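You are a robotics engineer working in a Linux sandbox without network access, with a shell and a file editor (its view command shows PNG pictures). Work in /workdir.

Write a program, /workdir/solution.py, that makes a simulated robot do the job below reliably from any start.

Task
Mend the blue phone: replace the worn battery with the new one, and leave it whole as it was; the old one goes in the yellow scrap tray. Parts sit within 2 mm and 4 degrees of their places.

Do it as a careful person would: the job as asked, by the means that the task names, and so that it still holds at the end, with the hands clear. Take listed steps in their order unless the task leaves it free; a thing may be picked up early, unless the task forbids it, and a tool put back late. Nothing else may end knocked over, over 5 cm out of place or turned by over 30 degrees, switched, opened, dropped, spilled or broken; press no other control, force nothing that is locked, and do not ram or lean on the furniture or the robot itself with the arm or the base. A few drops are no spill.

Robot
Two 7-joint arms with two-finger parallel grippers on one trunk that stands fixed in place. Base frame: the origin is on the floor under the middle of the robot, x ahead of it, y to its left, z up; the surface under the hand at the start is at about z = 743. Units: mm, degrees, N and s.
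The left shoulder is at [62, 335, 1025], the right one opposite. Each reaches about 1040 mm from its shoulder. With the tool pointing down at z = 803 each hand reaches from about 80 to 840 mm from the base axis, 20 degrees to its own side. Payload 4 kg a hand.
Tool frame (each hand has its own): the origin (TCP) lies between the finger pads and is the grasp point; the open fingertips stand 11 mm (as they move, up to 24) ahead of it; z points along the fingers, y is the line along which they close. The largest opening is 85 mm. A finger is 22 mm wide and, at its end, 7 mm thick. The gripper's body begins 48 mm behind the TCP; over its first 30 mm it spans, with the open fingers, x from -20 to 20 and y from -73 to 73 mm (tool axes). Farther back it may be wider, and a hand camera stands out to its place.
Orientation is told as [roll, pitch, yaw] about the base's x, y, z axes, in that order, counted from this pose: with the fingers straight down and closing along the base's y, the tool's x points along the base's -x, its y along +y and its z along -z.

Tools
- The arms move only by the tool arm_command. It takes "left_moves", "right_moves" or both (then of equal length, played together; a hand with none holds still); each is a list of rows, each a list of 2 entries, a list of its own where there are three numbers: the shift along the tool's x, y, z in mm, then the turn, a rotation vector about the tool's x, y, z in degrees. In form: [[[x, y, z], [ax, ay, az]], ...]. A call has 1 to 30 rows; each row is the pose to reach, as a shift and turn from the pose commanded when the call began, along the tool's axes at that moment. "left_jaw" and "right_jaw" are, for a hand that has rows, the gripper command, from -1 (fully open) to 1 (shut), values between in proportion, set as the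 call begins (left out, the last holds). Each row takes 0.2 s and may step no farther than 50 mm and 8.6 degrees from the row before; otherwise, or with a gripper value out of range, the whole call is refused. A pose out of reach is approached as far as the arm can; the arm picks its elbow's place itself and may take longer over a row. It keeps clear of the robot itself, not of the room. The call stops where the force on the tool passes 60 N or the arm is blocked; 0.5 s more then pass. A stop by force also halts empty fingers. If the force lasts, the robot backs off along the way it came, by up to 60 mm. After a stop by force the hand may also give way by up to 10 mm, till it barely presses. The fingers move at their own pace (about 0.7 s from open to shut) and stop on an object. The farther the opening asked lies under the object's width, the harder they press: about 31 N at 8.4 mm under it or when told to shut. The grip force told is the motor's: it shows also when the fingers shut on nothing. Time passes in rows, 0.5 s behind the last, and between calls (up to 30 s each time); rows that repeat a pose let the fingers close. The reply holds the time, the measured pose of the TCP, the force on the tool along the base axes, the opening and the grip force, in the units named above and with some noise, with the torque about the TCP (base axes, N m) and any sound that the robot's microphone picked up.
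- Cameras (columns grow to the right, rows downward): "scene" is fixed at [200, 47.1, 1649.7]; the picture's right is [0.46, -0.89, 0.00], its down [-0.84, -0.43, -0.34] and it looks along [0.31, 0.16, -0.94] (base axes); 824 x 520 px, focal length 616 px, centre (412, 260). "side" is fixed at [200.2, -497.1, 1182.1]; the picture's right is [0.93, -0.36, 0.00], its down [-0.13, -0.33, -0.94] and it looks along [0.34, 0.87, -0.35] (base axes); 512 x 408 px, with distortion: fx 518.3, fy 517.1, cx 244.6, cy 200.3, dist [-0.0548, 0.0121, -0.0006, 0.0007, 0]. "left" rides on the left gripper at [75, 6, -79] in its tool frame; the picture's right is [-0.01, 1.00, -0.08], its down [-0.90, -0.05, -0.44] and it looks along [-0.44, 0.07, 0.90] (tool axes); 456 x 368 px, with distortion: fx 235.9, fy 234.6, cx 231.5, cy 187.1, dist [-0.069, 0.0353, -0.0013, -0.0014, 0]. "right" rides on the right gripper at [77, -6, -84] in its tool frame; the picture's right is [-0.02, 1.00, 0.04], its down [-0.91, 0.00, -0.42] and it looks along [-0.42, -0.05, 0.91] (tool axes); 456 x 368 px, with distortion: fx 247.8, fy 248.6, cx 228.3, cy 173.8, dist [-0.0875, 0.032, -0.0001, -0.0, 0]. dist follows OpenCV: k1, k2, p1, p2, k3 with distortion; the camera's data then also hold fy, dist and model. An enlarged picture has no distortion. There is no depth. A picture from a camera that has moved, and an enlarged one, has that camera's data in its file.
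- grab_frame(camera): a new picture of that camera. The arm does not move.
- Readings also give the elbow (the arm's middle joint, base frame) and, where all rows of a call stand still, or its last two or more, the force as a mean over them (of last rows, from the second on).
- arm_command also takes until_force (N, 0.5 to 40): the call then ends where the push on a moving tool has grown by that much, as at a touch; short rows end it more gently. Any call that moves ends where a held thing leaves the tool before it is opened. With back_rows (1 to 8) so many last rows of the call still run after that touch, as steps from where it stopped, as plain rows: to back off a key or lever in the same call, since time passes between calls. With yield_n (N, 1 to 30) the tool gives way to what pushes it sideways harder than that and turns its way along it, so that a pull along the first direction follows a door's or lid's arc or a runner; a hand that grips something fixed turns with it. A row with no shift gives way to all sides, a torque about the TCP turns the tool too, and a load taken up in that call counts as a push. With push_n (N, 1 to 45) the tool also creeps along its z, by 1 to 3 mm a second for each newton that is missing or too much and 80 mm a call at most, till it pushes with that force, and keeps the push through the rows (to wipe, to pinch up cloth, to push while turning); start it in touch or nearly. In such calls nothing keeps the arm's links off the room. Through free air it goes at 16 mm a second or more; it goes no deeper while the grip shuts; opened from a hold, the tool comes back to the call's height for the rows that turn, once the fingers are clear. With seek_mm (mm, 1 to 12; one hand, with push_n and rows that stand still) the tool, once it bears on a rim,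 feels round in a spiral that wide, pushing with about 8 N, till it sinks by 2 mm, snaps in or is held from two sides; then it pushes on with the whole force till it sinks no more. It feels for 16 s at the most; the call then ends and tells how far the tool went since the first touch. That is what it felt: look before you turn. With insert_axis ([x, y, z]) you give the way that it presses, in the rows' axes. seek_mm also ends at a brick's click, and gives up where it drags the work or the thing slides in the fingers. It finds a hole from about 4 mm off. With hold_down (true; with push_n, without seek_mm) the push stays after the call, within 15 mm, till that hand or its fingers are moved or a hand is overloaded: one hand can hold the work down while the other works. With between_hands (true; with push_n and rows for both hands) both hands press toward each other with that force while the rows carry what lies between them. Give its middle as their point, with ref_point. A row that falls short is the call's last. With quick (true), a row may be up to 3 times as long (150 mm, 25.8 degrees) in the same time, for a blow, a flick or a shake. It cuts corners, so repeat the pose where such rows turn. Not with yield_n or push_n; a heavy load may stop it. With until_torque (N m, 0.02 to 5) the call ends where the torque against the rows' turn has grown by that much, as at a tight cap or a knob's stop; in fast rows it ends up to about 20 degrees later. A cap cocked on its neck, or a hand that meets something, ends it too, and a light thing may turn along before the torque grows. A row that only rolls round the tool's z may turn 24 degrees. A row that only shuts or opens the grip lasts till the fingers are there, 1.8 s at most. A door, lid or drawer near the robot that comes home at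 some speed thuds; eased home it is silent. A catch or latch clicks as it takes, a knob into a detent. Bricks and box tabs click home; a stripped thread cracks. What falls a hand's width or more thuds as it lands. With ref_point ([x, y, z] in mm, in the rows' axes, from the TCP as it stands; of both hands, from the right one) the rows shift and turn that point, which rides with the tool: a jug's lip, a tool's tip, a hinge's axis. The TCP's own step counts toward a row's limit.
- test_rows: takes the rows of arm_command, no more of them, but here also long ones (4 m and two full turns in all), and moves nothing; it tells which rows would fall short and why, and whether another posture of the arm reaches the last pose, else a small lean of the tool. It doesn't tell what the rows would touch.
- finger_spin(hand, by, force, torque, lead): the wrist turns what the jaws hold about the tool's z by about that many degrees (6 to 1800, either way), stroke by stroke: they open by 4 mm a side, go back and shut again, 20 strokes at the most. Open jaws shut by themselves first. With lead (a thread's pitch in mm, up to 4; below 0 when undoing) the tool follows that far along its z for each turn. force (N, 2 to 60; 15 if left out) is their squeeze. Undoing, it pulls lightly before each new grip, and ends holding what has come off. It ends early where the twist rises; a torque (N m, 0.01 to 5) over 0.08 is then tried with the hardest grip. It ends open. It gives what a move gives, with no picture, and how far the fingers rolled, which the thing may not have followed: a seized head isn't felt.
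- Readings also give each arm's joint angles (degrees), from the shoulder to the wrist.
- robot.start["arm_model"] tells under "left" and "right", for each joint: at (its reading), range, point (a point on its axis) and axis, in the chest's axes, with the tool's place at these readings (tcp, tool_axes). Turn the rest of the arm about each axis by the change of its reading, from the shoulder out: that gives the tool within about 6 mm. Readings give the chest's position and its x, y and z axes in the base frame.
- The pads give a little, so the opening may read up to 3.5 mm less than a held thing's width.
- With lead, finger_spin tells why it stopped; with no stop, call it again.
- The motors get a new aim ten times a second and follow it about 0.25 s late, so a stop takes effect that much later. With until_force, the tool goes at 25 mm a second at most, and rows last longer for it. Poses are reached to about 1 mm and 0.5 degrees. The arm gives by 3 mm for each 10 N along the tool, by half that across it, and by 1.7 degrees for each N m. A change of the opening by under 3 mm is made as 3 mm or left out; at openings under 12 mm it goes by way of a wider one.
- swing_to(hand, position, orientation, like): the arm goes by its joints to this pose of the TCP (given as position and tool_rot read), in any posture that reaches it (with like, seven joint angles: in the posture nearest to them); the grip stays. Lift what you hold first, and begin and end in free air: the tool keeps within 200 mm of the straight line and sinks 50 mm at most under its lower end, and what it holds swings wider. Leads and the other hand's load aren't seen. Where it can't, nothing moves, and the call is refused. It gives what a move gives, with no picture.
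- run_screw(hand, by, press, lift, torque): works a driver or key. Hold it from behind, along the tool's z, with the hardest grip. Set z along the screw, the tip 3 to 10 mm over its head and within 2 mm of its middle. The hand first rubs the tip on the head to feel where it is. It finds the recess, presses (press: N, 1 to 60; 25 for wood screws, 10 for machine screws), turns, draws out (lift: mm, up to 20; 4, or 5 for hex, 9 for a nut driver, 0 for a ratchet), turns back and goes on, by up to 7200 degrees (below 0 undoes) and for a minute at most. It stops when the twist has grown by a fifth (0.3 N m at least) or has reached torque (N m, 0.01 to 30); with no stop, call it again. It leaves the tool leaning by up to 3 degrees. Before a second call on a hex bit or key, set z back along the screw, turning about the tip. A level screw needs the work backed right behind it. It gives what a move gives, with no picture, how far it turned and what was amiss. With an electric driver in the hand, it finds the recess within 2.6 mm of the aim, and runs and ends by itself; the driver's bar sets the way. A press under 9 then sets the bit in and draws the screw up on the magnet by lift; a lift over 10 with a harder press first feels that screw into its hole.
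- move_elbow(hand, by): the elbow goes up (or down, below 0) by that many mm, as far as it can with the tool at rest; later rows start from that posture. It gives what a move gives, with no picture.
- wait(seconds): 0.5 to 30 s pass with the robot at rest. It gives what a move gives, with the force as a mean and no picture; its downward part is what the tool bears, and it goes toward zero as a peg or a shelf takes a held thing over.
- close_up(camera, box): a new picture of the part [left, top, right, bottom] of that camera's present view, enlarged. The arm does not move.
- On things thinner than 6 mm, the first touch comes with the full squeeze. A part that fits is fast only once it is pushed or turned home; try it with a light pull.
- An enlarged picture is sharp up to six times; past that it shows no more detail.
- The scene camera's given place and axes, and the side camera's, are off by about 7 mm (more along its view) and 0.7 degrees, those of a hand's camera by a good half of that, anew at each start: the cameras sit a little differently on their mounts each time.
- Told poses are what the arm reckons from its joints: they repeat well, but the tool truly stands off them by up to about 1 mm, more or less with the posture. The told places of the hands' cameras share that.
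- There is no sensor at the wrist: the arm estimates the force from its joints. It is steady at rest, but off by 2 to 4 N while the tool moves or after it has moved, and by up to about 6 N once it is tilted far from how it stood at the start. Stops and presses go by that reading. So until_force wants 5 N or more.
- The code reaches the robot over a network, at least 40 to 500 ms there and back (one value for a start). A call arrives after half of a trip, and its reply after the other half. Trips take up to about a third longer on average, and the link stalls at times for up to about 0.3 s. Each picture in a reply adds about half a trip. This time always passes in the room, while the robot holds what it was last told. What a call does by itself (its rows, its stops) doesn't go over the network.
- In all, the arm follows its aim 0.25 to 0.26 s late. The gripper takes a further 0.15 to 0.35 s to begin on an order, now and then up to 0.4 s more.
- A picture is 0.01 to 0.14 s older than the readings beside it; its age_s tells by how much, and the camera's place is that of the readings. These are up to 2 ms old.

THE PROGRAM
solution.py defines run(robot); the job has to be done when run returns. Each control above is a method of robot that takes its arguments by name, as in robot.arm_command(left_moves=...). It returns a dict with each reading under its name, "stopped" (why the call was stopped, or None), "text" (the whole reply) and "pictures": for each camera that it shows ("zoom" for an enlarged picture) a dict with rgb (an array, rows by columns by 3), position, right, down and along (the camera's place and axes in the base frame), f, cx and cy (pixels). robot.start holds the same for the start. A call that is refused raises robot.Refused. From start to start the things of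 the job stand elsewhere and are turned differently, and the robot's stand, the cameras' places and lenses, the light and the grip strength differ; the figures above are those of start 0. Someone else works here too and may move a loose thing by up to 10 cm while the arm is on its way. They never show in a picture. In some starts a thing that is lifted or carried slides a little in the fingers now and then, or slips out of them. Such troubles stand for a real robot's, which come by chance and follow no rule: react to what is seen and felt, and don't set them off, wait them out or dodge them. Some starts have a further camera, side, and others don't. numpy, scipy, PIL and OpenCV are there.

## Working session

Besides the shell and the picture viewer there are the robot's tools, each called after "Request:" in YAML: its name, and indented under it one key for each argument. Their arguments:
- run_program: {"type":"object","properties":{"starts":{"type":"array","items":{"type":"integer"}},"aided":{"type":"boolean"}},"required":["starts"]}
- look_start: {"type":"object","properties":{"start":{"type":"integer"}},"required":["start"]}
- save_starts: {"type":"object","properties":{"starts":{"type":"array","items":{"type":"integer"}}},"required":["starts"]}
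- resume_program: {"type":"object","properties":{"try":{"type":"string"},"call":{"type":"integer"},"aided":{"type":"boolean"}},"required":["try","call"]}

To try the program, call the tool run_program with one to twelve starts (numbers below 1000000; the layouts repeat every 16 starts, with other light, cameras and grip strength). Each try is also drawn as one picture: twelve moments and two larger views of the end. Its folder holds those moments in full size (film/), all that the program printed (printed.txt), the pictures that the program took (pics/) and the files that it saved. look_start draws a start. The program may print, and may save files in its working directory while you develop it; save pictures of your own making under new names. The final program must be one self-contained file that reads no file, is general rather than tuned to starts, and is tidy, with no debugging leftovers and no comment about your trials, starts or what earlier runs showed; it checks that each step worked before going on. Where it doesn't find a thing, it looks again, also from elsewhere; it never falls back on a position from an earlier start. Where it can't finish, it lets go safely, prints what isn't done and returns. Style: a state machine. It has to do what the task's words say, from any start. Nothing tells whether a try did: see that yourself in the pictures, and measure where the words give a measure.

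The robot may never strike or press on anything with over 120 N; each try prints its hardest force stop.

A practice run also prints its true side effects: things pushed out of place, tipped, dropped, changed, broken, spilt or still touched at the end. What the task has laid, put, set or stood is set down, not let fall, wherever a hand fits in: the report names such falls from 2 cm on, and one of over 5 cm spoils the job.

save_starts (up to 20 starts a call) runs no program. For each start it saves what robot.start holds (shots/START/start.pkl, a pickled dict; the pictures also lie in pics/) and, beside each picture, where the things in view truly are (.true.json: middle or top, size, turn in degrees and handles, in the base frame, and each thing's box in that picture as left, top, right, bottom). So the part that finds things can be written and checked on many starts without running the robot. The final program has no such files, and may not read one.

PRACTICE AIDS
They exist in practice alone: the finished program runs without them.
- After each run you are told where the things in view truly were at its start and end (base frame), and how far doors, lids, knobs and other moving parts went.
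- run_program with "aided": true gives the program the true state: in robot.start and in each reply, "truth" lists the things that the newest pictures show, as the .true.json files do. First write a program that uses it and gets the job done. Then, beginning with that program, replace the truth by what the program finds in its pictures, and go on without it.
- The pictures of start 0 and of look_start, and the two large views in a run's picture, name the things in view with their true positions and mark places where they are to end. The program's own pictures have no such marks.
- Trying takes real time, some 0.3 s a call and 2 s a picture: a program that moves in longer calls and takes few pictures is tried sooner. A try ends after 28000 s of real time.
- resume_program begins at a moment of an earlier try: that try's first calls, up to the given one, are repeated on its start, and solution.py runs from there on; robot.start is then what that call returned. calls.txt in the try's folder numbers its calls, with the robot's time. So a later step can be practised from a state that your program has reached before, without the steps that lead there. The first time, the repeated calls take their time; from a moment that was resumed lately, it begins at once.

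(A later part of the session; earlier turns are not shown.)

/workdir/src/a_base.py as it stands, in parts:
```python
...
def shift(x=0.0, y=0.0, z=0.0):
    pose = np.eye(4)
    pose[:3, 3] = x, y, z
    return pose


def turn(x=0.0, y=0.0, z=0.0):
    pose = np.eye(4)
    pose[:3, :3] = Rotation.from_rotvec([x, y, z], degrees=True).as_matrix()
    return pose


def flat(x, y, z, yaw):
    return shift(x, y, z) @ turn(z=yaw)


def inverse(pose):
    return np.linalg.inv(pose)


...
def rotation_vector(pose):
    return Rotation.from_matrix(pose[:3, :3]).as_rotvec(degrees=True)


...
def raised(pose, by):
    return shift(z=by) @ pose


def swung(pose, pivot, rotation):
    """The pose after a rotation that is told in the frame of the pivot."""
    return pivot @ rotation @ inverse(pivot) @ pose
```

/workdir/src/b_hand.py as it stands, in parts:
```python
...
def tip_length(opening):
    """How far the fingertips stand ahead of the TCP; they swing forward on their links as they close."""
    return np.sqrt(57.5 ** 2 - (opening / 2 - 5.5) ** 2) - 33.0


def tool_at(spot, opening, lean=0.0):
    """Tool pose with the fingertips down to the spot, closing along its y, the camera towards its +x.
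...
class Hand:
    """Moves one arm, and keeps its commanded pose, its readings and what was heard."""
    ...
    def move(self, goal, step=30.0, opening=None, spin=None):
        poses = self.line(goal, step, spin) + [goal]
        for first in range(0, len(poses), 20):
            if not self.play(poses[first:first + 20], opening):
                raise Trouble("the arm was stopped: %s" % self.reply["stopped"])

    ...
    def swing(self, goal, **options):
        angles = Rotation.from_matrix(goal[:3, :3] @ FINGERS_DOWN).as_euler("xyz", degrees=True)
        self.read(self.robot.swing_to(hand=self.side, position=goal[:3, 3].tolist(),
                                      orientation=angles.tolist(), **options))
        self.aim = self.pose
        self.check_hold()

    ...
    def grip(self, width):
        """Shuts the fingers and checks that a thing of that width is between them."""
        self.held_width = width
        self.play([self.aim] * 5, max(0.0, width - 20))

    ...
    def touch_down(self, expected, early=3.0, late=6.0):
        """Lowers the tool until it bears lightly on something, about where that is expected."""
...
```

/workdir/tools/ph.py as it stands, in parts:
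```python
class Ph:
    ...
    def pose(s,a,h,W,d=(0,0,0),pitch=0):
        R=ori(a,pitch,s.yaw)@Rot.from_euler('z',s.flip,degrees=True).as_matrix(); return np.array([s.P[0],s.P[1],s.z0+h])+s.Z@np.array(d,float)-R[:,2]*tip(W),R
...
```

Request:
run_program:
  starts: [0,1,2,3,4,6,7,8,9,12,13,14]
  aided: true

```text
start 0: the program ran to its end; ended at 73 s after 51 calls; force stops 0; side effects: bs frame is still touched; picture: runs/024_start0/film.png
truly, at the start (base frame, mm): new battery middle [437.0, 132.0, 758.0], turned 69.0 degrees; phone chassis middle [539.0, 270.0, 772.0], turned -80.0 degrees; blue back cover middle [539.0, 270.0, 775.0], turned -80.0 degrees; scrap top [616.0, 161.0, 747.0], turned -86.0 degrees; blue parts board middle [556.0, 450.0, 746.0], turned -113.0 degrees; small battery board middle [427.0, 98.0, 750.0], turned -116.0 degrees; blue cleaning caddy middle [546.0, -221.0, 765.0], turned -76.0 degrees; white keymat middle [452.0, 712.0, 759.0], turned -56.0 degrees; yellow scrap tray middle [616.0, 161.0, 756.0], turned -86.0 degrees; clear screen lens middle [506.0, 748.0, 757.0], turned -56.0 degrees; silver arrow pad middle [407.0, 771.0, 759.0], turned -56.0 degrees
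truly, at the end (base frame, mm): new battery middle [437.0, 132.0, 758.0], turned 69.0 degrees; phone chassis middle [542.0, 260.0, 793.0], turned -82.0 degrees; black inner frame middle [542.0, 257.0, 794.0], turned -82.0 degrees; blue back cover middle [577.0, 498.0, 754.0], turned -113.0 degrees; scrap top [616.0, 161.0, 747.0], turned -86.0 degrees; yellow scrap tray middle [616.0, 161.0, 756.0], turned -86.0 degrees; blue parts board middle [556.0, 450.0, 746.0], turned -113.0 degrees; small battery board middle [427.0, 98.0, 750.0], turned -116.0 degrees; leaflet middle [792.0, 199.0, 866.0], turned -82.0 degrees; blue cleaning caddy middle [546.0, -221.0, 765.0], turned -76.0 degrees
s 1.0 top -0.3 grip 20.9 left [9.3, 40.0, 3.3, 97.9, -2.7, 42.0, -14.5]
cover lever [0.1] ['pop', 'pop', 'snap', 'pop'] g 30.9 lift ['pop', 'pop', 'snap', 'pop'] chassis 1.0
fz 4.0 TROUBLE the part is not between the fingers stopped in row 2 (left hand): the held thing left the tool; the commanded pose is now the measured one []

start 1: the program ran to its end; ended at 141 s after 110 calls; force stops 0; side effects: none; picture: runs/024_start1/film.png
truly, at the start (base frame, mm): new battery middle [435.0, 90.0, 762.0], turned -83.0 degrees; phone chassis middle [595.0, 164.0, 774.0], turned -88.0 degrees; blue back cover middle [595.0, 164.0, 778.0], turned -88.0 degrees; scrap top [637.0, 5.0, 750.0], turned -98.0 degrees; blue parts board middle [562.0, 360.0, 750.0], turned -89.0 degrees; small battery board middle [426.0, 56.0, 753.0], turned -99.0 degrees; yellow scrap tray middle [637.0, 5.0, 759.0], turned -98.0 degrees; blue cleaning caddy middle [553.0, -323.0, 767.0], turned -88.0 degrees; white keymat middle [501.0, 590.0, 763.0], turned -73.0 degrees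; leaflet middle [830.0, 180.0, 884.0], turned -92.0 degrees; clear screen lens middle [565.0, 609.0, 761.0], turned -73.0 degrees
truly, at the end (base frame, mm): new battery middle [435.0, 90.0, 762.0], turned -83.0 degrees; phone chassis middle [595.0, 164.0, 774.0], turned -88.0 degrees; amber flex link middle [563.0, 294.0, 755.0], turned -89.0 degrees; black inner frame middle [561.0, 341.0, 756.0], turned -89.0 degrees; blue back cover middle [560.0, 413.0, 757.0], turned -89.0 degrees; worn battery middle [585.0, 164.0, 776.0], turned -88.0 degrees; scrap top [637.0, 5.0, 750.0], turned -98.0 degrees; yellow scrap tray middle [637.0, 5.0, 759.0], turned -98.0 degrees; leaflet middle [830.0, 180.0, 884.0], turned -92.0 degrees; small battery board middle [426.0, 56.0, 753.0], turned -99.0 degrees; blue parts board middle [562.0, 360.0, 750.0], turned -89.0 degrees; blue cleaning caddy middle [553.0, -323.0, 767.0], turned -88.0 degrees; white spray bottle middle [686.0, -514.0, 799.0], turned -81.0 degrees
s 0.952 top -0.4 grip 54.1 left [13.6, 48.2, -6.2, 79.6, 5.8, 52.4, -23.7]
cover lever [-0.2, 0.0] ['pop'] g 64.0 lift ['pop'] chassis 0.0
fz 3.0 frame lever [] ['pop'] g 62.1 lift ['pop'] chassis 0.0
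link lever [-0.3, 0.0] ['pop', 'snap'] g 64.0 lift ['pop', 'snap', 'pop'] chassis 0.0
worn [] chassis 0.0
lean 0 [28.0, 37.8, -6.5, 105.2, 6.9, 37.2, -45.8]

start 2: the program ran to its end; ended at 81 s after 50 calls; force stops 0; side effects: bs frame is still touched; picture: runs/024_start2/film.png
truly, at the start (base frame, mm): new battery middle [465.0, -47.0, 752.0], turned 111.0 degrees; phone chassis middle [570.0, 108.0, 765.0], turned -90.0 degrees; blue back cover middle [570.0, 108.0, 768.0], turned -90.0 degrees; scrap top [621.0, -27.0, 740.0], turned -78.0 degrees; small battery board middle [471.0, -84.0, 743.0], turned -77.0 degrees; blue parts board middle [545.0, 346.0, 739.0], turned -56.0 degrees; yellow scrap tray middle [621.0, -27.0, 748.0], turned -78.0 degrees; leaflet middle [806.0, 185.0, 871.0], turned -92.0 degrees; blue cleaning caddy middle [471.0, -368.0, 755.0], turned -90.0 degrees
truly, at the end (base frame, mm): new battery middle [465.0, -47.0, 752.0], turned 111.0 degrees; phone chassis middle [570.0, 108.0, 765.0], turned -90.0 degrees; black inner frame middle [570.0, 108.0, 767.0], turned -90.0 degrees; blue back cover middle [517.0, 388.0, 746.0], turned -56.0 degrees; scrap top [621.0, -27.0, 740.0], turned -78.0 degrees; yellow scrap tray middle [621.0, -27.0, 748.0], turned -78.0 degrees; small battery board middle [471.0, -84.0, 743.0], turned -77.0 degrees; blue parts board middle [545.0, 346.0, 739.0], turned -56.0 degrees; leaflet middle [806.0, 185.0, 871.0], turned -92.0 degrees; blue cleaning caddy middle [471.0, -368.0, 755.0], turned -90.0 degrees; white spray bottle middle [661.0, -529.0, 792.0], turned -90.0 degrees
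s 1.0 top -0.8 grip 60.4 left [17.5, 48.8, -10.7, 81.1, 10.2, 50.9, -31.1]
cover lever [-0.2, -0.1] ['pop'] g 70.7 lift ['pop'] chassis 0.0
fz 2.0 TROUBLE the part is not between the fingers None []

start 3: the program ran to its end; ended at 165 s after 115 calls; force stops 0; side effects: none; picture: runs/024_start3/film.png
truly, at the start (base frame, mm): new battery middle [540.0, -77.0, 751.0], turned 110.0 degrees; phone chassis middle [657.0, 61.0, 766.0], turned -82.0 degrees; blue back cover middle [657.0, 61.0, 769.0], turned -82.0 degrees; scrap top [730.0, -50.0, 738.0], turned -66.0 degrees; small battery board middle [543.0, -107.0, 742.0], turned -80.0 degrees; blue parts board middle [608.0, 288.0, 738.0], turned -70.0 degrees; yellow scrap tray middle [730.0, -50.0, 747.0], turned -66.0 degrees; white keymat middle [536.0, 502.0, 750.0], turned -86.0 degrees; blue cleaning caddy middle [641.0, -429.0, 754.0], turned -82.0 degrees; clear screen lens middle [603.0, 507.0, 749.0], turned -86.0 degrees; small display middle [669.0, 511.0, 749.0], turned -86.0 degrees; silver arrow pad middle [527.0, 578.0, 751.0], turned -86.0 degrees; leaflet middle [874.0, 146.0, 858.0], turned -78.0 degrees
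truly, at the end (base frame, mm): new battery middle [541.0, -77.0, 751.0], turned 110.0 degrees; phone chassis middle [657.0, 61.0, 766.0], turned -82.0 degrees; amber flex link middle [635.0, 217.0, 743.0], turned -70.0 degrees; black inner frame middle [616.0, 267.0, 744.0], turned -70.0 degrees; blue back cover middle [591.0, 340.0, 745.0], turned -70.0 degrees; worn battery middle [647.0, 58.0, 768.0], turned -82.0 degrees; scrap top [730.0, -50.0, 738.0], turned -66.0 degrees; yellow scrap tray middle [730.0, -50.0, 747.0], turned -66.0 degrees; leaflet middle [874.0, 146.0, 858.0], turned -78.0 degrees; small battery board middle [543.0, -107.0, 742.0], turned -80.0 degrees; blue parts board middle [608.0, 288.0, 738.0], turned -70.0 degrees; blue cleaning caddy middle [641.0, -429.0, 754.0], turned -82.0 degrees
s 1.072 top 0.1 grip 48.6 left [20.0, 61.0, -11.0, 53.0, 10.1, 66.8, -37.3]
cover lever [-0.0, 0.2] ['pop', 'pop', 'pop', 'snap', 'snap'] g 59.0 lift ['pop', 'pop', 'pop', 'snap', 'snap'] chassis 0.0
fz 2.0 frame lever [-0.7, -0.9, -1.4, 0.1] ['pop'] g 58.7 lift ['pop'] chassis 0.0
link lever [0.1] ['pop', 'snap'] g 58.9 lift ['pop', 'snap', 'pop'] chassis 0.0
worn [] chassis 0.0
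lean 0 [24.2, 63.8, -40.5, 61.2, 39.2, 67.2, 97.9]

start 4: the program ran to its end; ended at 86 s after 54 calls; force stops 0; side effects: bs frame is still touched; bs inner is still touched; picture: runs/024_start4/film.png
truly, at the start (base frame, mm): new battery middle [575.0, -181.0, 746.0], turned 87.0 degrees; phone chassis middle [573.0, 4.0, 759.0], turned -96.0 degrees; blue back cover middle [573.0, 4.0, 763.0], turned -96.0 degrees; scrap top [441.0, -118.0, 735.0], turned 94.0 degrees; blue parts board middle [582.0, 226.0, 735.0], turned -64.0 degrees; yellow scrap tray middle [441.0, -118.0, 744.0], turned 94.0 degrees; blue cleaning caddy middle [479.0, -482.0, 750.0], turned -81.0 degrees; small battery board middle [582.0, -150.0, 738.0], turned 67.0 degrees
truly, at the end (base frame, mm): new battery middle [575.0, -181.0, 746.0], turned 87.0 degrees; phone chassis middle [573.0, 4.0, 759.0], turned -96.0 degrees; black inner frame middle [573.0, 3.0, 763.0], turned -96.0 degrees; blue back cover middle [561.0, 271.0, 742.0], turned -64.0 degrees; scrap top [441.0, -118.0, 735.0], turned 94.0 degrees; small battery board middle [582.0, -150.0, 738.0], turned 67.0 degrees; yellow scrap tray middle [441.0, -118.0, 744.0], turned 94.0 degrees; blue parts board middle [582.0, 226.0, 735.0], turned -64.0 degrees; leaflet middle [810.0, 15.0, 869.0], turned -91.0 degrees; blue cleaning caddy middle [479.0, -482.0, 750.0], turned -81.0 degrees; white spray bottle middle [603.0, -643.0, 789.0], turned -96.0 degrees
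s 0.96 top -0.9 grip 22.5 left [26.5, 55.4, -12.0, 67.7, 11.8, 57.9, -34.0]
cover lever [0.2] ['pop', 'pop', 'snap'] g 33.0 lift ['pop', 'pop', 'snap'] chassis 0.0
fz 3.0 TROUBLE the arm was stopped: stopped in row 2 (left hand): the held thing left the tool; the commanded pose is now the measured one stopped in row 2 (left hand): the held thing left the tool; the commanded pose is now the measured one ['pop']

start 6: the program ran to its end; ended at 95 s after 60 calls; force stops 0; side effects: bs frame is still touched; picture: runs/024_start6/film.png
truly, at the start (base frame, mm): new battery middle [478.0, 132.0, 759.0], turned -119.0 degrees; phone chassis middle [579.0, 258.0, 771.0], turned -79.0 degrees; blue back cover middle [579.0, 258.0, 775.0], turned -79.0 degrees; scrap top [652.0, 98.0, 749.0], turned -93.0 degrees; blue parts board middle [567.0, 463.0, 748.0], turned -125.0 degrees; small display middle [532.0, 682.0, 759.0], turned -100.0 degrees; clear screen lens middle [466.0, 693.0, 759.0], turned -100.0 degrees; white keymat middle [399.0, 705.0, 761.0], turned -100.0 degrees; small battery board middle [466.0, 97.0, 751.0], turned -106.0 degrees; red front cover middle [508.0, 763.0, 755.0], turned -100.0 degrees; wide parts board middle [478.0, 766.0, 751.0], turned -100.0 degrees; silver arrow pad middle [408.0, 780.0, 761.0], turned -100.0 degrees; leaflet middle [833.0, 223.0, 880.0], turned -81.0 degrees; yellow scrap tray middle [652.0, 98.0, 757.0], turned -93.0 degrees
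truly, at the end (base frame, mm): new battery middle [478.0, 132.0, 759.0], turned -119.0 degrees; phone chassis middle [578.0, 257.0, 793.0], turned -79.0 degrees; black inner frame middle [579.0, 257.0, 795.0], turned -79.0 degrees; blue back cover middle [596.0, 500.0, 755.0], turned -125.0 degrees; scrap top [652.0, 98.0, 749.0], turned -93.0 degrees; yellow scrap tray middle [652.0, 98.0, 757.0], turned -93.0 degrees; small battery board middle [466.0, 97.0, 751.0], turned -106.0 degrees; blue parts board middle [567.0, 463.0, 748.0], turned -125.0 degrees; leaflet middle [833.0, 223.0, 880.0], turned -81.0 degrees
s 0.92 top -0.8 grip 27.5 left [9.9, 44.1, 3.3, 89.1, -3.2, 46.8, -16.2]
cover lever [-0.2] ['pop', 'pop', 'snap', 'pop', 'snap'] g 36.7 lift ['pop', 'pop', 'snap', 'pop', 'snap', 'pop'] chassis 2.0
fz 4.0 frame lever [0.3, 0.1, -0.1, -0.1, -0.1, 0.0] [] g 32.7 lift [] chassis 22.0
TROUBLE whole phone None []

start 7: the program ran to its end; ended at 193 s after 110 calls; force stops 0; side effects: none; picture: runs/024_start7/film.png
truly, at the start (base frame, mm): new battery middle [512.0, -20.0, 762.0], turned 124.0 degrees; phone chassis middle [654.0, 99.0, 775.0], turned -86.0 degrees; blue back cover middle [654.0, 99.0, 779.0], turned -86.0 degrees; scrap top [700.0, -29.0, 751.0], turned -66.0 degrees; blue parts board middle [642.0, 326.0, 751.0], turned -26.0 degrees; white keymat middle [556.0, 551.0, 763.0], turned -78.0 degrees; small battery board middle [522.0, -49.0, 754.0], turned -65.0 degrees; clear screen lens middle [619.0, 564.0, 762.0], turned -78.0 degrees; blue cleaning caddy middle [622.0, -391.0, 768.0], turned -83.0 degrees; small display middle [683.0, 577.0, 762.0], turned -78.0 degrees; silver arrow pad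 middle [536.0, 628.0, 764.0], turned -78.0 degrees; yellow scrap tray middle [700.0, -29.0, 760.0], turned -66.0 degrees; wide parts board middle [604.0, 640.0, 754.0], turned -78.0 degrees; red front cover middle [631.0, 647.0, 757.0], turned -78.0 degrees; leaflet middle [901.0, 163.0, 888.0], turned -89.0 degrees
truly, at the end (base frame, mm): new battery middle [512.0, -20.0, 762.0], turned 124.0 degrees; phone chassis middle [654.0, 99.0, 775.0], turned -86.0 degrees; amber flex link middle [612.0, 266.0, 756.0], turned -116.0 degrees; black inner frame middle [634.0, 310.0, 757.0], turned -116.0 degrees; blue back cover middle [665.0, 374.0, 758.0], turned -116.0 degrees; worn battery middle [645.0, 99.0, 777.0], turned -86.0 degrees; scrap top [700.0, -29.0, 751.0], turned -66.0 degrees; yellow scrap tray middle [700.0, -29.0, 760.0], turned -66.0 degrees; small battery board middle [521.0, -49.0, 754.0], turned -65.0 degrees; leaflet middle [901.0, 163.0, 888.0], turned -89.0 degrees; blue parts board middle [642.0, 326.0, 751.0], turned -26.0 degrees; blue cleaning caddy middle [622.0, -391.0, 768.0], turned -83.0 degrees
s 0.96 top -0.5 grip 79.2 left [19.0, 57.6, -5.0, 58.1, 4.6, 64.6, -27.8]
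cover lever [-0.6, -0.8] ['pop', 'pop', 'snap'] g 90.5 lift ['pop', 'pop', 'snap', 'snap', 'pop'] chassis 0.0
fz 3.0 frame lever [] ['pop'] g 85.5 lift ['pop'] chassis 0.0
link lever [-0.5, -0.4] ['pop'] g 77.0 lift ['pop'] chassis 0.0
worn [] chassis 0.0
lean 0 [18.8, 55.9, -37.7, 76.5, 35.9, 59.7, 83.5]

start 8: the program ran to its end; ended at 163 s after 111 calls; force stops 0; side effects: none; picture: runs/024_start8/film.png
truly, at the start (base frame, mm): new battery middle [786.0, -45.0, 750.0], turned -120.0 degrees; phone chassis middle [697.0, 68.0, 763.0], turned -78.0 degrees; blue back cover middle [697.0, 68.0, 767.0], turned -78.0 degrees; scrap top [601.0, -116.0, 738.0], turned -46.0 degrees; blue parts board middle [619.0, 241.0, 737.0], turned 60.0 degrees; white keymat middle [635.0, 494.0, 750.0], turned -32.0 degrees; silver arrow pad middle [567.0, 532.0, 750.0], turned -32.0 degrees; clear screen lens middle [669.0, 547.0, 748.0], turned -32.0 degrees; yellow scrap tray middle [601.0, -116.0, 747.0], turned -46.0 degrees; wide parts board middle [604.0, 588.0, 740.0], turned -32.0 degrees; red front cover middle [617.0, 612.0, 743.0], turned -32.0 degrees; small display middle [702.0, 601.0, 748.0], turned -32.0 degrees; green main board middle [554.0, 651.0, 748.0], turned -32.0 degrees; leaflet middle [927.0, 149.0, 862.0], turned -69.0 degrees
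truly, at the end (base frame, mm): new battery middle [786.0, -46.0, 750.0], turned -119.0 degrees; phone chassis middle [697.0, 68.0, 763.0], turned -78.0 degrees; amber flex link middle [583.0, 178.0, 742.0], turned -119.0 degrees; black inner frame middle [609.0, 222.0, 744.0], turned -120.0 degrees; blue back cover middle [647.0, 286.0, 745.0], turned -120.0 degrees; worn battery middle [687.0, 66.0, 765.0], turned -78.0 degrees; scrap top [601.0, -116.0, 738.0], turned -46.0 degrees; small battery board middle [785.0, -78.0, 740.0], turned -96.0 degrees; blue parts board middle [619.0, 241.0, 737.0], turned 60.0 degrees; leaflet middle [927.0, 149.0, 862.0], turned -69.0 degrees; yellow scrap tray middle [601.0, -116.0, 747.0], turned -46.0 degrees
s 1.024 top -0.4 grip 51.5 left [22.3, 66.4, -0.2, 39.8, 0.2, 73.5, -34.6]
cover lever [-0.4, -0.0] ['pop', 'pop', 'snap'] g 61.8 lift ['pop', 'pop', 'snap'] chassis 0.0
fz 3.0 frame lever [] ['pop'] g 59.9 lift ['pop'] chassis 0.0
link lever [-0.3, -0.3] ['pop'] g 61.3 lift ['pop'] chassis 0.0
worn [] chassis 0.0
lean 25 [24.4, 67.4, -7.1, 45.5, 6.8, 42.6, 0.5]

start 9: the program ran to its end; ended at 92 s after 52 calls; force stops 0; side effects: bs frame is still touched; bs inner is still touched; picture: runs/024_start9/film.png
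truly, at the start (base frame, mm): new battery middle [606.0, 5.0, 748.0], turned 129.0 degrees; phone chassis middle [694.0, 198.0, 761.0], turned -80.0 degrees; blue back cover middle [694.0, 198.0, 764.0], turned -80.0 degrees; scrap top [768.0, 38.0, 736.0], turned -65.0 degrees; blue parts board middle [603.0, 376.0, 735.0], turned -119.0 degrees; small battery board middle [622.0, -19.0, 739.0], turned -51.0 degrees; small display middle [592.0, 669.0, 747.0], turned -101.0 degrees; clear screen lens middle [529.0, 681.0, 746.0], turned -101.0 degrees; white keymat middle [466.0, 694.0, 748.0], turned -101.0 degrees
truly, at the end (base frame, mm): new battery middle [606.0, 5.0, 748.0], turned 129.0 degrees; phone chassis middle [694.0, 198.0, 761.0], turned -80.0 degrees; black inner frame middle [694.0, 197.0, 764.0], turned -80.0 degrees; blue back cover middle [629.0, 423.0, 743.0], turned -119.0 degrees; scrap top [768.0, 38.0, 736.0], turned -65.0 degrees; yellow scrap tray middle [768.0, 38.0, 745.0], turned -65.0 degrees; blue parts board middle [603.0, 376.0, 735.0], turned -119.0 degrees; small battery board middle [622.0, -19.0, 739.0], turned -51.0 degrees; leaflet middle [932.0, 273.0, 868.0], turned -87.0 degrees
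s 0.984 top -0.5 grip 84.9 left [13.1, 59.6, 3.1, 55.9, -2.5, 64.6, -20.4]
cover lever [-0.2] ['pop', 'pop'] g 94.7 lift ['pop', 'pop', 'snap'] chassis 0.0
fz 2.0 TROUBLE the arm was stopped: stopped in row 2 (left hand): the held thing left the tool; the commanded pose is now the measured one stopped in row 2 (left hand): the held thing left the tool; the commanded pose is now the measured one ['pop', 'snap']

start 12: the program ran to its end; ended at 51 s after 31 calls; force stops 0; side effects: bs cover is still touched; picture: runs/024_start12/film.png
truly, at the start (base frame, mm): new battery middle [451.0, -148.0, 760.0], turned -62.0 degrees; phone chassis middle [578.0, -65.0, 774.0], turned -95.0 degrees; blue back cover middle [578.0, -65.0, 778.0], turned -95.0 degrees; scrap top [604.0, -232.0, 748.0], turned -87.0 degrees; blue parts board middle [589.0, 132.0, 747.0], turned -140.0 degrees; blue cleaning caddy middle [476.0, -543.0, 764.0], turned -95.0 degrees; yellow scrap tray middle [604.0, -232.0, 756.0], turned -87.0 degrees; small battery board middle [465.0, -177.0, 751.0], turned -59.0 degrees; white spray bottle middle [615.0, -711.0, 797.0], turned -95.0 degrees; clear screen lens middle [607.0, 378.0, 758.0], turned -99.0 degrees; white keymat middle [541.0, 388.0, 760.0], turned -99.0 degrees; leaflet middle [841.0, -95.0, 867.0], turned -92.0 degrees; small display middle [672.0, 367.0, 758.0], turned -99.0 degrees; leaflet middle [794.0, -679.0, 867.0], turned -92.0 degrees; small wooden rack middle [581.0, -773.0, 781.0], turned -95.0 degrees
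truly, at the end (base frame, mm): new battery middle [451.0, -148.0, 760.0], turned -62.0 degrees; phone chassis middle [578.0, -66.0, 795.0], turned -95.0 degrees; blue back cover middle [578.0, -66.0, 798.0], turned -95.0 degrees; scrap top [604.0, -232.0, 748.0], turned -87.0 degrees; small battery board middle [465.0, -177.0, 751.0], turned -59.0 degrees; yellow scrap tray middle [604.0, -232.0, 756.0], turned -87.0 degrees; blue parts board middle [589.0, 132.0, 747.0], turned -140.0 degrees; leaflet middle [841.0, -95.0, 867.0], turned -92.0 degrees; blue cleaning caddy middle [476.0, -543.0, 764.0], turned -95.0 degrees; white spray bottle middle [615.0, -711.0, 797.0], turned -95.0 degrees; small display middle [672.0, 367.0, 758.0], turned -99.0 degrees; clear screen lens middle [607.0, 378.0, 758.0], turned -99.0 degrees
s 1.04 top -0.4 grip 64.1 left [32.6, 60.3, -12.0, 52.9, 11.2, 67.8, -37.9]
cover lever [0.2] ['pop'] g 73.9 lift ['pop'] chassis 21.0
TROUBLE whole phone None []

start 13: the program ran to its end; ended at 49 s after 32 calls; force stops 0; side effects: bs cover is still touched; picture: runs/024_start13/film.png
truly, at the start (base frame, mm): new battery middle [525.0, -65.0, 765.0], turned 118.0 degrees; phone chassis middle [638.0, 53.0, 779.0], turned -89.0 degrees; blue back cover middle [638.0, 53.0, 782.0], turned -89.0 degrees; scrap top [661.0, -100.0, 753.0], turned -88.0 degrees; blue parts board middle [604.0, 258.0, 752.0], turned -114.0 degrees; small battery board middle [536.0, -97.0, 756.0], turned -79.0 degrees; yellow scrap tray middle [661.0, -100.0, 762.0], turned -88.0 degrees; blue cleaning caddy middle [597.0, -460.0, 769.0], turned -65.0 degrees; white keymat middle [609.0, 500.0, 765.0], turned -37.0 degrees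; silver arrow pad middle [546.0, 543.0, 765.0], turned -37.0 degrees; clear screen lens middle [648.0, 550.0, 763.0], turned -37.0 degrees
truly, at the end (base frame, mm): new battery middle [525.0, -65.0, 765.0], turned 118.0 degrees; phone chassis middle [638.0, 52.0, 779.0], turned -89.0 degrees; blue back cover middle [638.0, 52.0, 783.0], turned -89.0 degrees; scrap top [661.0, -100.0, 753.0], turned -88.0 degrees; yellow scrap tray middle [661.0, -100.0, 762.0], turned -88.0 degrees; small battery board middle [536.0, -97.0, 756.0], turned -79.0 degrees; blue parts board middle [604.0, 258.0, 752.0], turned -114.0 degrees; leaflet middle [895.0, 17.0, 884.0], turned -95.0 degrees; blue cleaning caddy middle [597.0, -460.0, 769.0], turned -65.0 degrees; white spray bottle middle [707.0, -592.0, 807.0], turned -84.0 degrees
s 1.008 top 2.1 grip 24.4 left [21.2, 58.0, -10.2, 56.6, 9.1, 66.0, -31.5]
cover lever [-0.5, -0.9, -1.5, -1.8, -2.4, 0.1] ['pop', 'pop', 'snap'] g 29.7 TROUBLE the part is not between the fingers None ['pop', 'pop', 'snap']

start 14: the program ran to its end; ended at 103 s after 77 calls; force stops 0; side effects: bs inner is still touched; picture: runs/024_start14/film.png
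truly, at the start (base frame, mm): new battery middle [547.0, 208.0, 762.0], turned 93.0 degrees; phone chassis middle [698.0, 283.0, 774.0], turned -78.0 degrees; blue back cover middle [698.0, 283.0, 777.0], turned -78.0 degrees; scrap top [769.0, 155.0, 751.0], turned -95.0 degrees; small battery board middle [558.0, 173.0, 753.0], turned -68.0 degrees; blue parts board middle [626.0, 511.0, 750.0], turned -112.0 degrees
truly, at the end (base frame, mm): new battery middle [547.0, 208.0, 762.0], turned 93.0 degrees; phone chassis middle [698.0, 283.0, 774.0], turned -78.0 degrees; amber flex link middle [689.0, 281.0, 776.0], turned -79.0 degrees; black inner frame middle [644.0, 290.0, 773.0], turned -81.0 degrees; blue back cover middle [642.0, 556.0, 757.0], turned -112.0 degrees; worn battery middle [689.0, 281.0, 775.0], turned -78.0 degrees; small battery board middle [558.0, 173.0, 753.0], turned -68.0 degrees; yellow scrap tray middle [769.0, 155.0, 760.0], turned -95.0 degrees; blue parts board middle [626.0, 511.0, 750.0], turned -112.0 degrees; leaflet middle [920.0, 453.0, 882.0], turned -73.0 degrees; small display middle [620.0, 697.0, 762.0], turned -120.0 degrees
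s 0.92 top -0.0 grip 59.0 left [8.5, 58.0, 10.8, 57.4, -9.9, 65.4, -11.0]
cover lever [-0.1] ['pop', 'pop', 'snap'] g 69.1 lift ['pop', 'pop', 'snap'] chassis 0.0
fz 2.0 frame lever [-1.4, -2.0, -2.5, -3.2, -3.5, -4.0] [] g 62.2 lift ['pop'] chassis 0.0
TROUBLE the part is not between the fingers None []
```

```bash
cd /workdir; cat runs/024_start12/calls.txt | tr '\n' ';'; echo; cat runs/024_start13/calls.txt | tr '\n' ';'; cat > src/dev_x.py <<'EOF'
np.set_printoptions(precision=1,suppress=True,linewidth=170)
def run(robot):
    truth={}
    def upd(r):
        for t in r.get('truth',[]): truth[t['name']]=t
    def TP(n):
        t=truth[n]; return flat(t['centre'][0],t['centre'][1],t['foot_top_z'][1],t['yaw']+90)
    upd(robot.start); h=Hand(robot,'left'); s=truth['phone chassis']['size'][1]/125; P=TP('blue back cover')
    def log(tag):
        upd(h.reply); q=inverse(P)@h.pose@turn(x=180); a=inverse(P)@h.aim@turn(x=180)
        print(tag,q[:3,3],rotation_vector(q),'aim',a[:3,3],'F',P[:3,:3].T@h.force,'T',P[:3,:3].T@h.reply['left_wrist_torque'],h.opening,h.sounds,[truth[n]['centre'][2]-round(P[2,3]) for n in ('phone chassis','blue back cover')]); h.sounds.clear()
    h.swing(tool_at(P@shift(z=100),85),like=[0,20,0,90,0,70,0]); log('swung')
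    h.move(tool_at(P@shift(0,0,15),0),opening=0); log('above'); h.touch_down(tool_at(P,0)); P[2,3]=h.pose[2,3]-tip_length(0); log('touch')
    W=59.4*s
    g=tool_at(P@shift(z=-11.1*s)@turn(x=6),W)
    h.move(raised(g,35),opening=W+14); h.move(g,step=8); log('down'); h.grip(W); log('grip')
    piv=P@shift(0,-W/2,-12.6*s)
    for a in (0.3,0.6,1,1.4,2,3,4):
        h.move(swung(g,piv,turn(x=a))); log(a)
EOF
cat src/a_base.py src/b_hand.py src/dev_x.py > solution.py
```

```text
1 6.5 s swing_to;2 15.7 s swing_to;3 15.8 s grab_frame;4 16.0 s test_rows;5 20.6 s arm_command;6 21.4 s arm_command;7 21.4 s grab_frame;8 21.6 s test_rows;9 24.0 s arm_command;10 24.0 s close_up;11 24.2 s test_rows;12 28.1 s arm_command;13 28.2 s close_up;14 28.4 s test_rows;15 30.8 s arm_command;16 30.8 s close_up;17 31.9 s arm_command;18 32.9 s arm_command;19 34.3 s arm_command;20 35.5 s arm_command;21 37.0 s arm_command;22 38.8 s arm_command;23 40.9 s arm_command;24 41.9 s arm_command;25 42.9 s arm_command;26 45.6 s arm_command;27 46.8 s arm_command;28 49.0 s arm_command;29 50.6 s arm_command;30 50.7 s close_up;31 50.8 s grab_frame;
1 6.8 s swing_to;2 13.1 s swing_to;3 13.2 s grab_frame;4 13.4 s test_rows;5 17.8 s arm_command;6 17.9 s grab_frame;7 18.0 s test_rows;8 20.4 s arm_command;9 20.5 s close_up;10 20.6 s test_rows;11 24.6 s arm_command;12 24.8 s close_up;13 24.9 s test_rows;14 27.3 s arm_command;15 27.4 s close_up;16 28.9 s arm_command;17 29.9 s arm_command;18 31.3 s arm_command;19 32.8 s arm_command;20 34.6 s arm_command;21 36.8 s arm_command;22 37.8 s arm_command;23 38.8 s arm_command;24 39.8 s arm_command;25 40.8 s arm_command;26 41.8 s arm_command;27 42.8 s arm_command;28 43.8 s arm_command;29 45.6 s arm_command;30 46.8 s arm_command;31 49.1 s arm_command;32 49.2 s grab_frame;
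```

Request:
run_program:
  starts: [12,6,13]
  aided: true

```text
start 12: the program ran to its end; ended at 27 s after 15 calls; force stops 0; side effects: bs frame is still touched; bs cover is still touched; picture: runs/025_start12/film.png
truly, at the start (base frame, mm): new battery middle [451.0, -148.0, 760.0], turned -62.0 degrees; phone chassis middle [578.0, -65.0, 774.0], turned -95.0 degrees; blue back cover middle [578.0, -65.0, 778.0], turned -95.0 degrees; scrap top [604.0, -232.0, 748.0], turned -87.0 degrees; blue parts board middle [589.0, 132.0, 747.0], turned -140.0 degrees; blue cleaning caddy middle [476.0, -543.0, 764.0], turned -95.0 degrees; yellow scrap tray middle [604.0, -232.0, 756.0], turned -87.0 degrees; small battery board middle [465.0, -177.0, 751.0], turned -59.0 degrees; white spray bottle middle [615.0, -711.0, 797.0], turned -95.0 degrees; clear screen lens middle [607.0, 378.0, 758.0], turned -99.0 degrees; white keymat middle [541.0, 388.0, 760.0], turned -99.0 degrees; leaflet middle [841.0, -95.0, 867.0], turned -92.0 degrees; small display middle [672.0, 367.0, 758.0], turned -99.0 degrees; leaflet middle [794.0, -679.0, 867.0], turned -92.0 degrees; small wooden rack middle [581.0, -773.0, 781.0], turned -95.0 degrees
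truly, at the end (base frame, mm): new battery middle [451.0, -148.0, 760.0], turned -62.0 degrees; phone chassis middle [578.0, -65.0, 774.0], turned -95.0 degrees; blue back cover middle [578.0, -66.0, 779.0], turned -95.0 degrees; scrap top [604.0, -232.0, 748.0], turned -87.0 degrees; small battery board middle [465.0, -177.0, 751.0], turned -59.0 degrees; yellow scrap tray middle [604.0, -232.0, 756.0], turned -87.0 degrees; blue parts board middle [589.0, 132.0, 747.0], turned -140.0 degrees; leaflet middle [841.0, -95.0, 867.0], turned -92.0 degrees; blue cleaning caddy middle [476.0, -543.0, 764.0], turned -95.0 degrees; white spray bottle middle [615.0, -711.0, 797.0], turned -95.0 degrees; leaflet middle [794.0, -679.0, 867.0], turned -92.0 degrees; small wooden rack middle [581.0, -773.0, 781.0], turned -95.0 degrees; small display middle [672.0, 367.0, 758.0], turned -99.0 degrees; clear screen lens middle [607.0, 378.0, 758.0], turned -99.0 degrees
swung [  0.5   0.  110.9] [-0.1  0.1  0.1] aim [  0.5   0.  110.9] F [ 0.8 -1.9  0.8] T [0.3 0.  0.2] 85.2 [] [-9.0, -5.0]
above [-0.6  0.2 39.4] [ 0.2 -0.3  0.1] aim [ 0.  -0.  39.2] F [-0.2 -1.5  0.2] T [ 0.3 -0.   0.1] 0.0 [] [-9.0, -5.0]
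touch [-0.3 -0.1 24.2] [ 0.2 -0.3  0. ] aim [ 0.  -0.  22.5] F [ 0.6 -1.6  5.2] T [0.3 0.1 0.1] 0.0 [] [-8.0, -4.0]
down [-0.5 -1.9  6.8] [6.3 0.1 0.1] aim [ 0.  -1.9  6.9] F [-1.2 -1.5  0.2] T [ 0.2 -0.2  0. ] 76.5 [] [-8.0, -4.0]
grip [-0.4 -1.4  7.8] [6.5 0.1 0.1] aim [ 0.  -1.9  6.9] F [-1.8 -0.3  4.2] T [ 0.3 -0.1 -0. ] 62.8 [] [-8.0, -4.0]
0.3 [-0.4 -1.4  7.8] [6.5 0.1 0.1] aim [ 0.  -2.   7.1] F [-0.5 -0.4  2.7] T [ 0.4 -0.1  0.1] 62.8 [] [-8.0, -4.0]
0.6 [-0.4 -1.4  7.8] [6.5 0.1 0.1] aim [ 0.  -2.2  7.2] F [-1.4 -0.   3.6] T [ 0.3 -0.3 -0. ] 62.8 [] [-8.0, -4.0]
1 [-0.4 -1.4  7.8] [6.5 0.1 0.1] aim [ 0.  -2.3  7.4] F [-1.3  1.4  1.8] T [-0.  -0.2  0. ] 62.8 [] [-8.0, -4.0]
1.4 [-0.4 -1.4  7.8] [6.6 0.  0.1] aim [ 0.  -2.4  7.6] F [-1.4  1.8  2.7] T [-0.3  0.1 -0. ] 62.8 [] [-8.0, -4.0]
2 [-0.4 -1.5  7.6] [7.  0.1 0.1] aim [ 0.  -2.7  7.9] F [-2.5  2.9  2.6] T [-0.5 -0.2 -0. ] 62.8 [] [-8.0, -4.0]
3 [-0.4 -1.6  7.4] [7.3 0.  0.1] aim [ 0.  -3.   8.4] F [-1.4  3.2  1.1] T [-0.8 -0.  -0.1] 62.8 [] [-8.0, -4.0]
4 [-0.3 -2.9  8.7] [ 9.8 -0.1 -0.1] aim [ 0.  -3.4  8.9] F [0.3 0.4 2.2] T [0.  0.1 0. ] 62.4 ['pop', 'pop'] [-8.0, -3.0]

start 6: the program ran to its end; ended at 28 s after 15 calls; force stops 0; side effects: bs frame is still touched; bs cover is still touched; picture: runs/025_start6/film.png
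truly, at the start (base frame, mm): new battery middle [478.0, 132.0, 759.0], turned -119.0 degrees; phone chassis middle [579.0, 258.0, 771.0], turned -79.0 degrees; blue back cover middle [579.0, 258.0, 775.0], turned -79.0 degrees; scrap top [652.0, 98.0, 749.0], turned -93.0 degrees; blue parts board middle [567.0, 463.0, 748.0], turned -125.0 degrees; small display middle [532.0, 682.0, 759.0], turned -100.0 degrees; clear screen lens middle [466.0, 693.0, 759.0], turned -100.0 degrees; white keymat middle [399.0, 705.0, 761.0], turned -100.0 degrees; small battery board middle [466.0, 97.0, 751.0], turned -106.0 degrees; red front cover middle [508.0, 763.0, 755.0], turned -100.0 degrees; wide parts board middle [478.0, 766.0, 751.0], turned -100.0 degrees; silver arrow pad middle [408.0, 780.0, 761.0], turned -100.0 degrees; leaflet middle [833.0, 223.0, 880.0], turned -81.0 degrees; yellow scrap tray middle [652.0, 98.0, 757.0], turned -93.0 degrees
truly, at the end (base frame, mm): new battery middle [478.0, 132.0, 759.0], turned -119.0 degrees; phone chassis middle [579.0, 258.0, 771.0], turned -79.0 degrees; blue back cover middle [579.0, 257.0, 776.0], turned -79.0 degrees; scrap top [652.0, 98.0, 749.0], turned -93.0 degrees; yellow scrap tray middle [652.0, 98.0, 757.0], turned -93.0 degrees; small battery board middle [466.0, 97.0, 751.0], turned -106.0 degrees; blue parts board middle [567.0, 463.0, 748.0], turned -125.0 degrees; leaflet middle [833.0, 223.0, 880.0], turned -81.0 degrees; small display middle [532.0, 682.0, 759.0], turned -100.0 degrees
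swung [  0.1   0.1 111. ] [-0.2  0.1 -0.1] aim [  0.1   0.1 111. ] F [ 0.2 -0.4 -0.2] T [-0.   0.2  0.1] 85.1 [] [-8.0, -4.0]
above [-0.2  0.5 39. ] [ 0.4 -0.2  0.2] aim [ 0.   0.  39.2] F [-0.3  0.6 -0.2] T [-0.2 -0.   0.2] 0.0 [] [-8.0, -4.0]
touch [ 0.5  0.4 24.2] [ 0.4 -0.2  0.2] aim [ 0.   0.  22.6] F [ 0.7 -0.9  3. ] T [-0.1  0.1  0.2] 0.0 [] [-7.0, -3.0]
down [-0.3 -1.7  9.6] [ 6.2 -0.1 -0.1] aim [ 0.  -2.1  9.9] F [ 0.5 -0.5  1.6] T [0.  0.1 0.2] 69.2 [] [-7.0, -3.0]
grip [ 0.  -1.  10.4] [ 6.4 -0.1 -0.1] aim [ 0.  -2.1  9.9] F [0.7 1.1 3. ] T [0.2 0.1 0.2] 55.5 [] [-7.0, -3.0]
0.3 [ 0.  -1.  10.4] [ 6.3 -0.1 -0.1] aim [ 0.  -2.2 10. ] F [0.9 1.5 3. ] T [0.2 0.1 0.2] 55.5 [] [-7.0, -3.0]
0.6 [-0.3 -2.3 10.6] [ 6.8 -0.1 -0.1] aim [ 0.  -2.3 10.1] F [1.1 0.8 1.9] T [0.1 0.2 0.2] 55.1 ['pop', 'pop'] [-7.0, -3.0]
1 [-0.4 -2.4 10.7] [ 7.2 -0.1 -0.1] aim [ 0.  -2.5 10.3] F [ 0.9 -0.2  1.6] T [0.  0.2 0.1] 55.1 [] [-7.0, -3.0]
1.4 [-0.3 -2.3 11. ] [ 7.7 -0.1 -0.1] aim [ 0.  -2.6 10.5] F [ 0.7 -0.2  1.8] T [0.1 0.2 0.1] 55.1 ['snap'] [-7.0, -3.0]
2 [-0.4 -2.5 11.1] [ 8.1 -0.1  0. ] aim [ 0.  -2.9 10.7] F [0.4 0.1 2.8] T [0.1 0.1 0.1] 55.1 [] [-7.0, -3.0]
3 [-0.4 -2.7 11.5] [ 8.9 -0.1 -0.1] aim [-0.  -3.3 11.2] F [ 0.8 -0.3  2. ] T [0.  0.2 0.1] 55.1 [] [-7.0, -2.0]
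4 [-0.5 -3.  11.9] [ 9.8 -0.1  0. ] aim [-0.  -3.7 11.6] F [-0.8 -0.9  1.4] T [ 0.  -0.1  0.1] 55.1 [] [-7.0, -2.0]

start 13: the program ran to its end; ended at 27 s after 15 calls; force stops 0; side effects: bs frame is still touched; bs cover is still touched; picture: runs/025_start13/film.png
truly, at the start (base frame, mm): new battery middle [525.0, -65.0, 765.0], turned 118.0 degrees; phone chassis middle [638.0, 53.0, 779.0], turned -89.0 degrees; blue back cover middle [638.0, 53.0, 782.0], turned -89.0 degrees; scrap top [661.0, -100.0, 753.0], turned -88.0 degrees; blue parts board middle [604.0, 258.0, 752.0], turned -114.0 degrees; small battery board middle [536.0, -97.0, 756.0], turned -79.0 degrees; yellow scrap tray middle [661.0, -100.0, 762.0], turned -88.0 degrees; blue cleaning caddy middle [597.0, -460.0, 769.0], turned -65.0 degrees; white keymat middle [609.0, 500.0, 765.0], turned -37.0 degrees; silver arrow pad middle [546.0, 543.0, 765.0], turned -37.0 degrees; clear screen lens middle [648.0, 550.0, 763.0], turned -37.0 degrees
truly, at the end (base frame, mm): new battery middle [525.0, -65.0, 765.0], turned 118.0 degrees; phone chassis middle [638.0, 53.0, 779.0], turned -89.0 degrees; blue back cover middle [638.0, 52.0, 782.0], turned -89.0 degrees; scrap top [661.0, -100.0, 753.0], turned -88.0 degrees; yellow scrap tray middle [661.0, -100.0, 762.0], turned -88.0 degrees; small battery board middle [536.0, -97.0, 756.0], turned -79.0 degrees; blue parts board middle [604.0, 258.0, 752.0], turned -114.0 degrees; leaflet middle [895.0, 17.0, 884.0], turned -95.0 degrees; blue cleaning caddy middle [597.0, -460.0, 769.0], turned -65.0 degrees; white keymat middle [609.0, 500.0, 765.0], turned -37.0 degrees
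swung [ -0.2   0.1 110.6] [-0.   0.1  0.1] aim [ -0.2   0.1 110.6] F [-0.3  0.3  0.1] T [-0.  -0.1 -0.1] 85.2 [] [-8.0, -5.0]
above [ 0.5  0.2 39.9] [-0.2 -0.   0.1] aim [ 0.   0.  39.2] F [ 0.6 -0.  -0.1] T [ 0.   0.1 -0.1] 0.0 [] [-8.0, -5.0]
touch [ 0.6 -0.  24.2] [-0.2 -0.   0.1] aim [ 0.   0.  22.8] F [-1.   1.1  2.3] T [-0.1 -0.1  0.1] 0.0 [] [-7.0, -4.0]
down [ 0.6 -2.   8.1] [ 6.2 -0.  -0. ] aim [ 0.  -2.   7.8] F [0.6 0.4 1.4] T [-0.   0.2  0.1] 74.8 [] [-7.0, -4.0]
grip [ 0.7 -2.1  8.4] [ 6.2 -0.  -0. ] aim [ 0.  -2.   7.8] F [ 0.6 -0.1  2.1] T [-0.   0.2  0.1] 60.8 [] [-7.0, -4.0]
0.3 [ 0.7 -2.1  8.4] [ 6.2 -0.  -0. ] aim [ 0.  -2.1  7.9] F [ 0.8 -0.2  2.2] T [-0.   0.2  0.1] 60.8 [] [-7.0, -4.0]
0.6 [ 0.8 -2.3  8.6] [ 6.5 -0.2  0. ] aim [ 0.  -2.2  8. ] F [-0.3 -1.   1.1] T [0.1 0.1 0.1] 60.8 ['pop', 'pop'] [-7.0, -4.0]
1 [ 0.7 -2.5  8.7] [ 7.1 -0.  -0. ] aim [ 0.  -2.4  8.2] F [ 1.4 -0.5 -0.1] T [-0.1  0.2  0.2] 60.5 [] [-7.0, -4.0]
1.4 [ 0.7 -2.5  8.7] [ 7.1 -0.1  0. ] aim [ 0.  -2.5  8.4] F [-0.7  1.  -0.6] T [-0.1 -0.2  0. ] 60.5 [] [-7.0, -4.0]
2 [ 0.9 -2.6  8.5] [ 6.8 -0.  -0. ] aim [ 0.  -2.7  8.7] F [-1.5  1.3  0.8] T [-0.7  0.4 -0.2] 60.8 ['snap', 'snap'] [-7.0, -4.0]
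3 [ 1.  -2.7  8.5] [ 7.   0.1 -0. ] aim [ 0.  -3.1  9.2] F [-3.5  2.3 -3.7] T [-0.9 -0.6  0. ] 60.8 [] [-7.0, -4.0]
4 [ 1.  -2.8  8.4] [ 7.4  0.1 -0. ] aim [-0.  -3.5  9.7] F [-2.7  4.  -4.1] T [-1.7 -0.4  0.2] 60.8 [] [-7.0, -4.0]
```

```bash
cd /workdir && for r in 006_start6 006_start9 005_start5 007_start5; do echo == $r; cut -c1-200 runs/$r/printed.txt | head -14; done
```

```text
== 006_start6
== 006_start9
pull 5.0 [-7.0, -7.4, -7.4] heard: pop COVER
push 13.299999999999999 [(21.4, 1.0), (21.5, 1.0)] heard: snap [0.2 0.1 0.3]
pull 19.5 [0.8, 0.7, 0.7]  COVER
push 27.299999999999997 [(43.5, 3.1), (43.5, 3.1)]  [2.1 0.2 3.1]
pull 19.5 [1.2, 1.2, 1.4]  COVER
push 27.299999999999997 [(43.7, 3.7), (45.2, 3.6)]  [ 0.9 -0.7  3.6]
pull 19.5 [1.0, 1.2, 1.3]  COVER
push 27.299999999999997 [(44.3, 3.6), (45.6, 3.6)]  [ 0.3 -0.6  3.6]
== 005_start5
 t 2.8 p [558.1 120.4 830. ] cmd [558. 120. 830.] rot [ 0.1  0.1 -1.1] F [ 1.3 -0.7  0.3] T [ 0.11  0.08 -0.09] w 69.2 g 0.0  
 t 4.6 p [557.2 119.6 786.8] cmd [558.   120.   787.02] rot [ 0.1  0.1 -1.1] F [1.  0.7 0.7] T [-0.12  0.09 -0.04] w 69.2 g 0.1  
grip t 7.0 p [557.3 119.8 787.7] cmd [558.   120.   787.02] rot [ 0.1  0.1 -1.1] F [1.1 1.  2.7] T [-0.12  0.09 -0.03] w 60.0 g 44.0  
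pull t 8.2 p [557.3 119.8 787.7] cmd [558.   120.   787.72] rot [ 0.1  0.1 -1.1] F [-1.4 -0.1  1.8] T [-0.13  0.08 -0.01] w 60.0 g 43.8  
pull t 9.4 p [557.3 119.8 787.7] cmd [558.   120.   788.42] rot [ 0.1  0.1 -1.1] F [-1.1 -0.7 -0.3] T [-0.11  0.08 -0.02] w 60.0 g 44.0  
pull t 10.6 p [557.3 119.8 787.7] cmd [558.   120.   789.12] rot [ 0.1  0.1 -1.1] F [ 1.1 -0.3 -4.2] T [-0.13  0.08 -0.04] w 60.0 g 43.9  
pull t 11.8 p [557.3 119.8 787.7] cmd [558.   120.   789.82] rot [ 0.1  0.1 -1.1] F [ 1.   0.2 -4.7] T [-0.13  0.09 -0.03] w 60.0 g 43.7  
pull t 13.0 p [557.3 119.8 787.7] cmd [558.   120.   790.52] rot [ 0.1  0.1 -1.1] F [-1.  -0.8 -7.1] T [-0.14  0.08 -0.02] w 60.0 g 43.8  
pull t 14.2 p [558.6 120.2 791.6] cmd [558.   120.   791.22] rot [ 0.1  0.  -1.1] F [ 0.8 -2.  -0.2] T [ 0.26  0.04 -0.11] w 60.0 g 43.6  ['heard: pop']
pull t 15.4 p [558.2 120.1 791.8] cmd [558.   120.   791.92] rot [ 0.1  0.1 -1.1] F [ 0.2 -0.6 -0.1] T [ 0.06  0.01 -0.1 ] w 60.0 g 43.5  
pull t 16.6 p [558.1 120.  792.5] cmd [558.   120.   792.62] rot [ 0.1  0.1 -1.1] F [ 0.6 -0.6  0. ] T [ 0.02  0.09 -0.11] w 60.0 g 43.9  
pull t 17.8 p [558.2 119.9 792.8] cmd [558.   120.   793.32] rot [ 0.1  0.1 -1.1] F [ 0.6 -1.2  0.1] T [ 0.12  0.09 -0.11] w 60.0 g 43.8  
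pull t 19.0 p [558.1 120.3 793.9] cmd [558.   120.   794.02] rot [ 0.1  0.1 -1.1] F [ 1.2 -1.  -1.3] T [ 0.13  0.15 -0.11] w 60.0 g 43.5  
 t 20.0 p [557.4 120.3 803.7] cmd [558.   120.   804.02] rot [ 0.1  0.1 -1.1] F [ 1.   0.5 -1.8] T [ 0.04  0.12 -0.09] w 60.0 g 43.5  
== 007_start5
grip t 7.0 p [557.2 119.8 784.6] cmd [558.   120.   784.02] rot [-0.1  0.1 -1.1] F [ 0.7 -2.9  4.4] T [ 0.    0.03 -0.05] w 59.6 g 43.4  
pull 5 [ 1.37 -3.88 -2.3 ] [-0.02 -0.05 -0.04] heard: pop|| CHASSIS 4.0
    push 0.0 [] heard: snap [ 0.1 -0.2 -0.2]
pull 10 [  3.68  -4.64 -17.4 ] [ 0.04  0.05 -0.02] heard: pop|| CHASSIS 5.0
    push 4.5 [(8.1, 0.8)] heard: snap [-0.2 -0.1 -0.2]
pitch 12 [-3.28 -1.36  1.2 ] [ 0.27 -0.73  0.  ] ||heard: pop CHASSIS 5.0
    push 6.0 [(10.7, 0.5)] heard: snap [ 0.1 -0.2 -0.4]
roll 12 [-1.31  6.08 -2.8 ] [-1.71  0.36  0.43] |heard: pop, pop| COVER 7.0
    push 9.0 [(14.3, -0.1)] heard: snap [ 0.6 -0.1 -0.2]
yaw 12 [ 1.44 -2.08  1.9 ] [ 0.75 -0.01 -2.54] || COVER 7.0
x 12 [-9.39 -0.56  5.6 ] [0.36 0.04 0.11] || COVER 7.0
y 12 [-0.85 -8.32  1.7 ] [ 0.06 -0.08  0.14] || COVER 7.0
-pitch 12 [ 1.32 -0.98  8.6 ] [ 0.53  0.88 -0.02] || COVER 7.0cut: runs/006_start6/printed.txt: No such file or directory
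```

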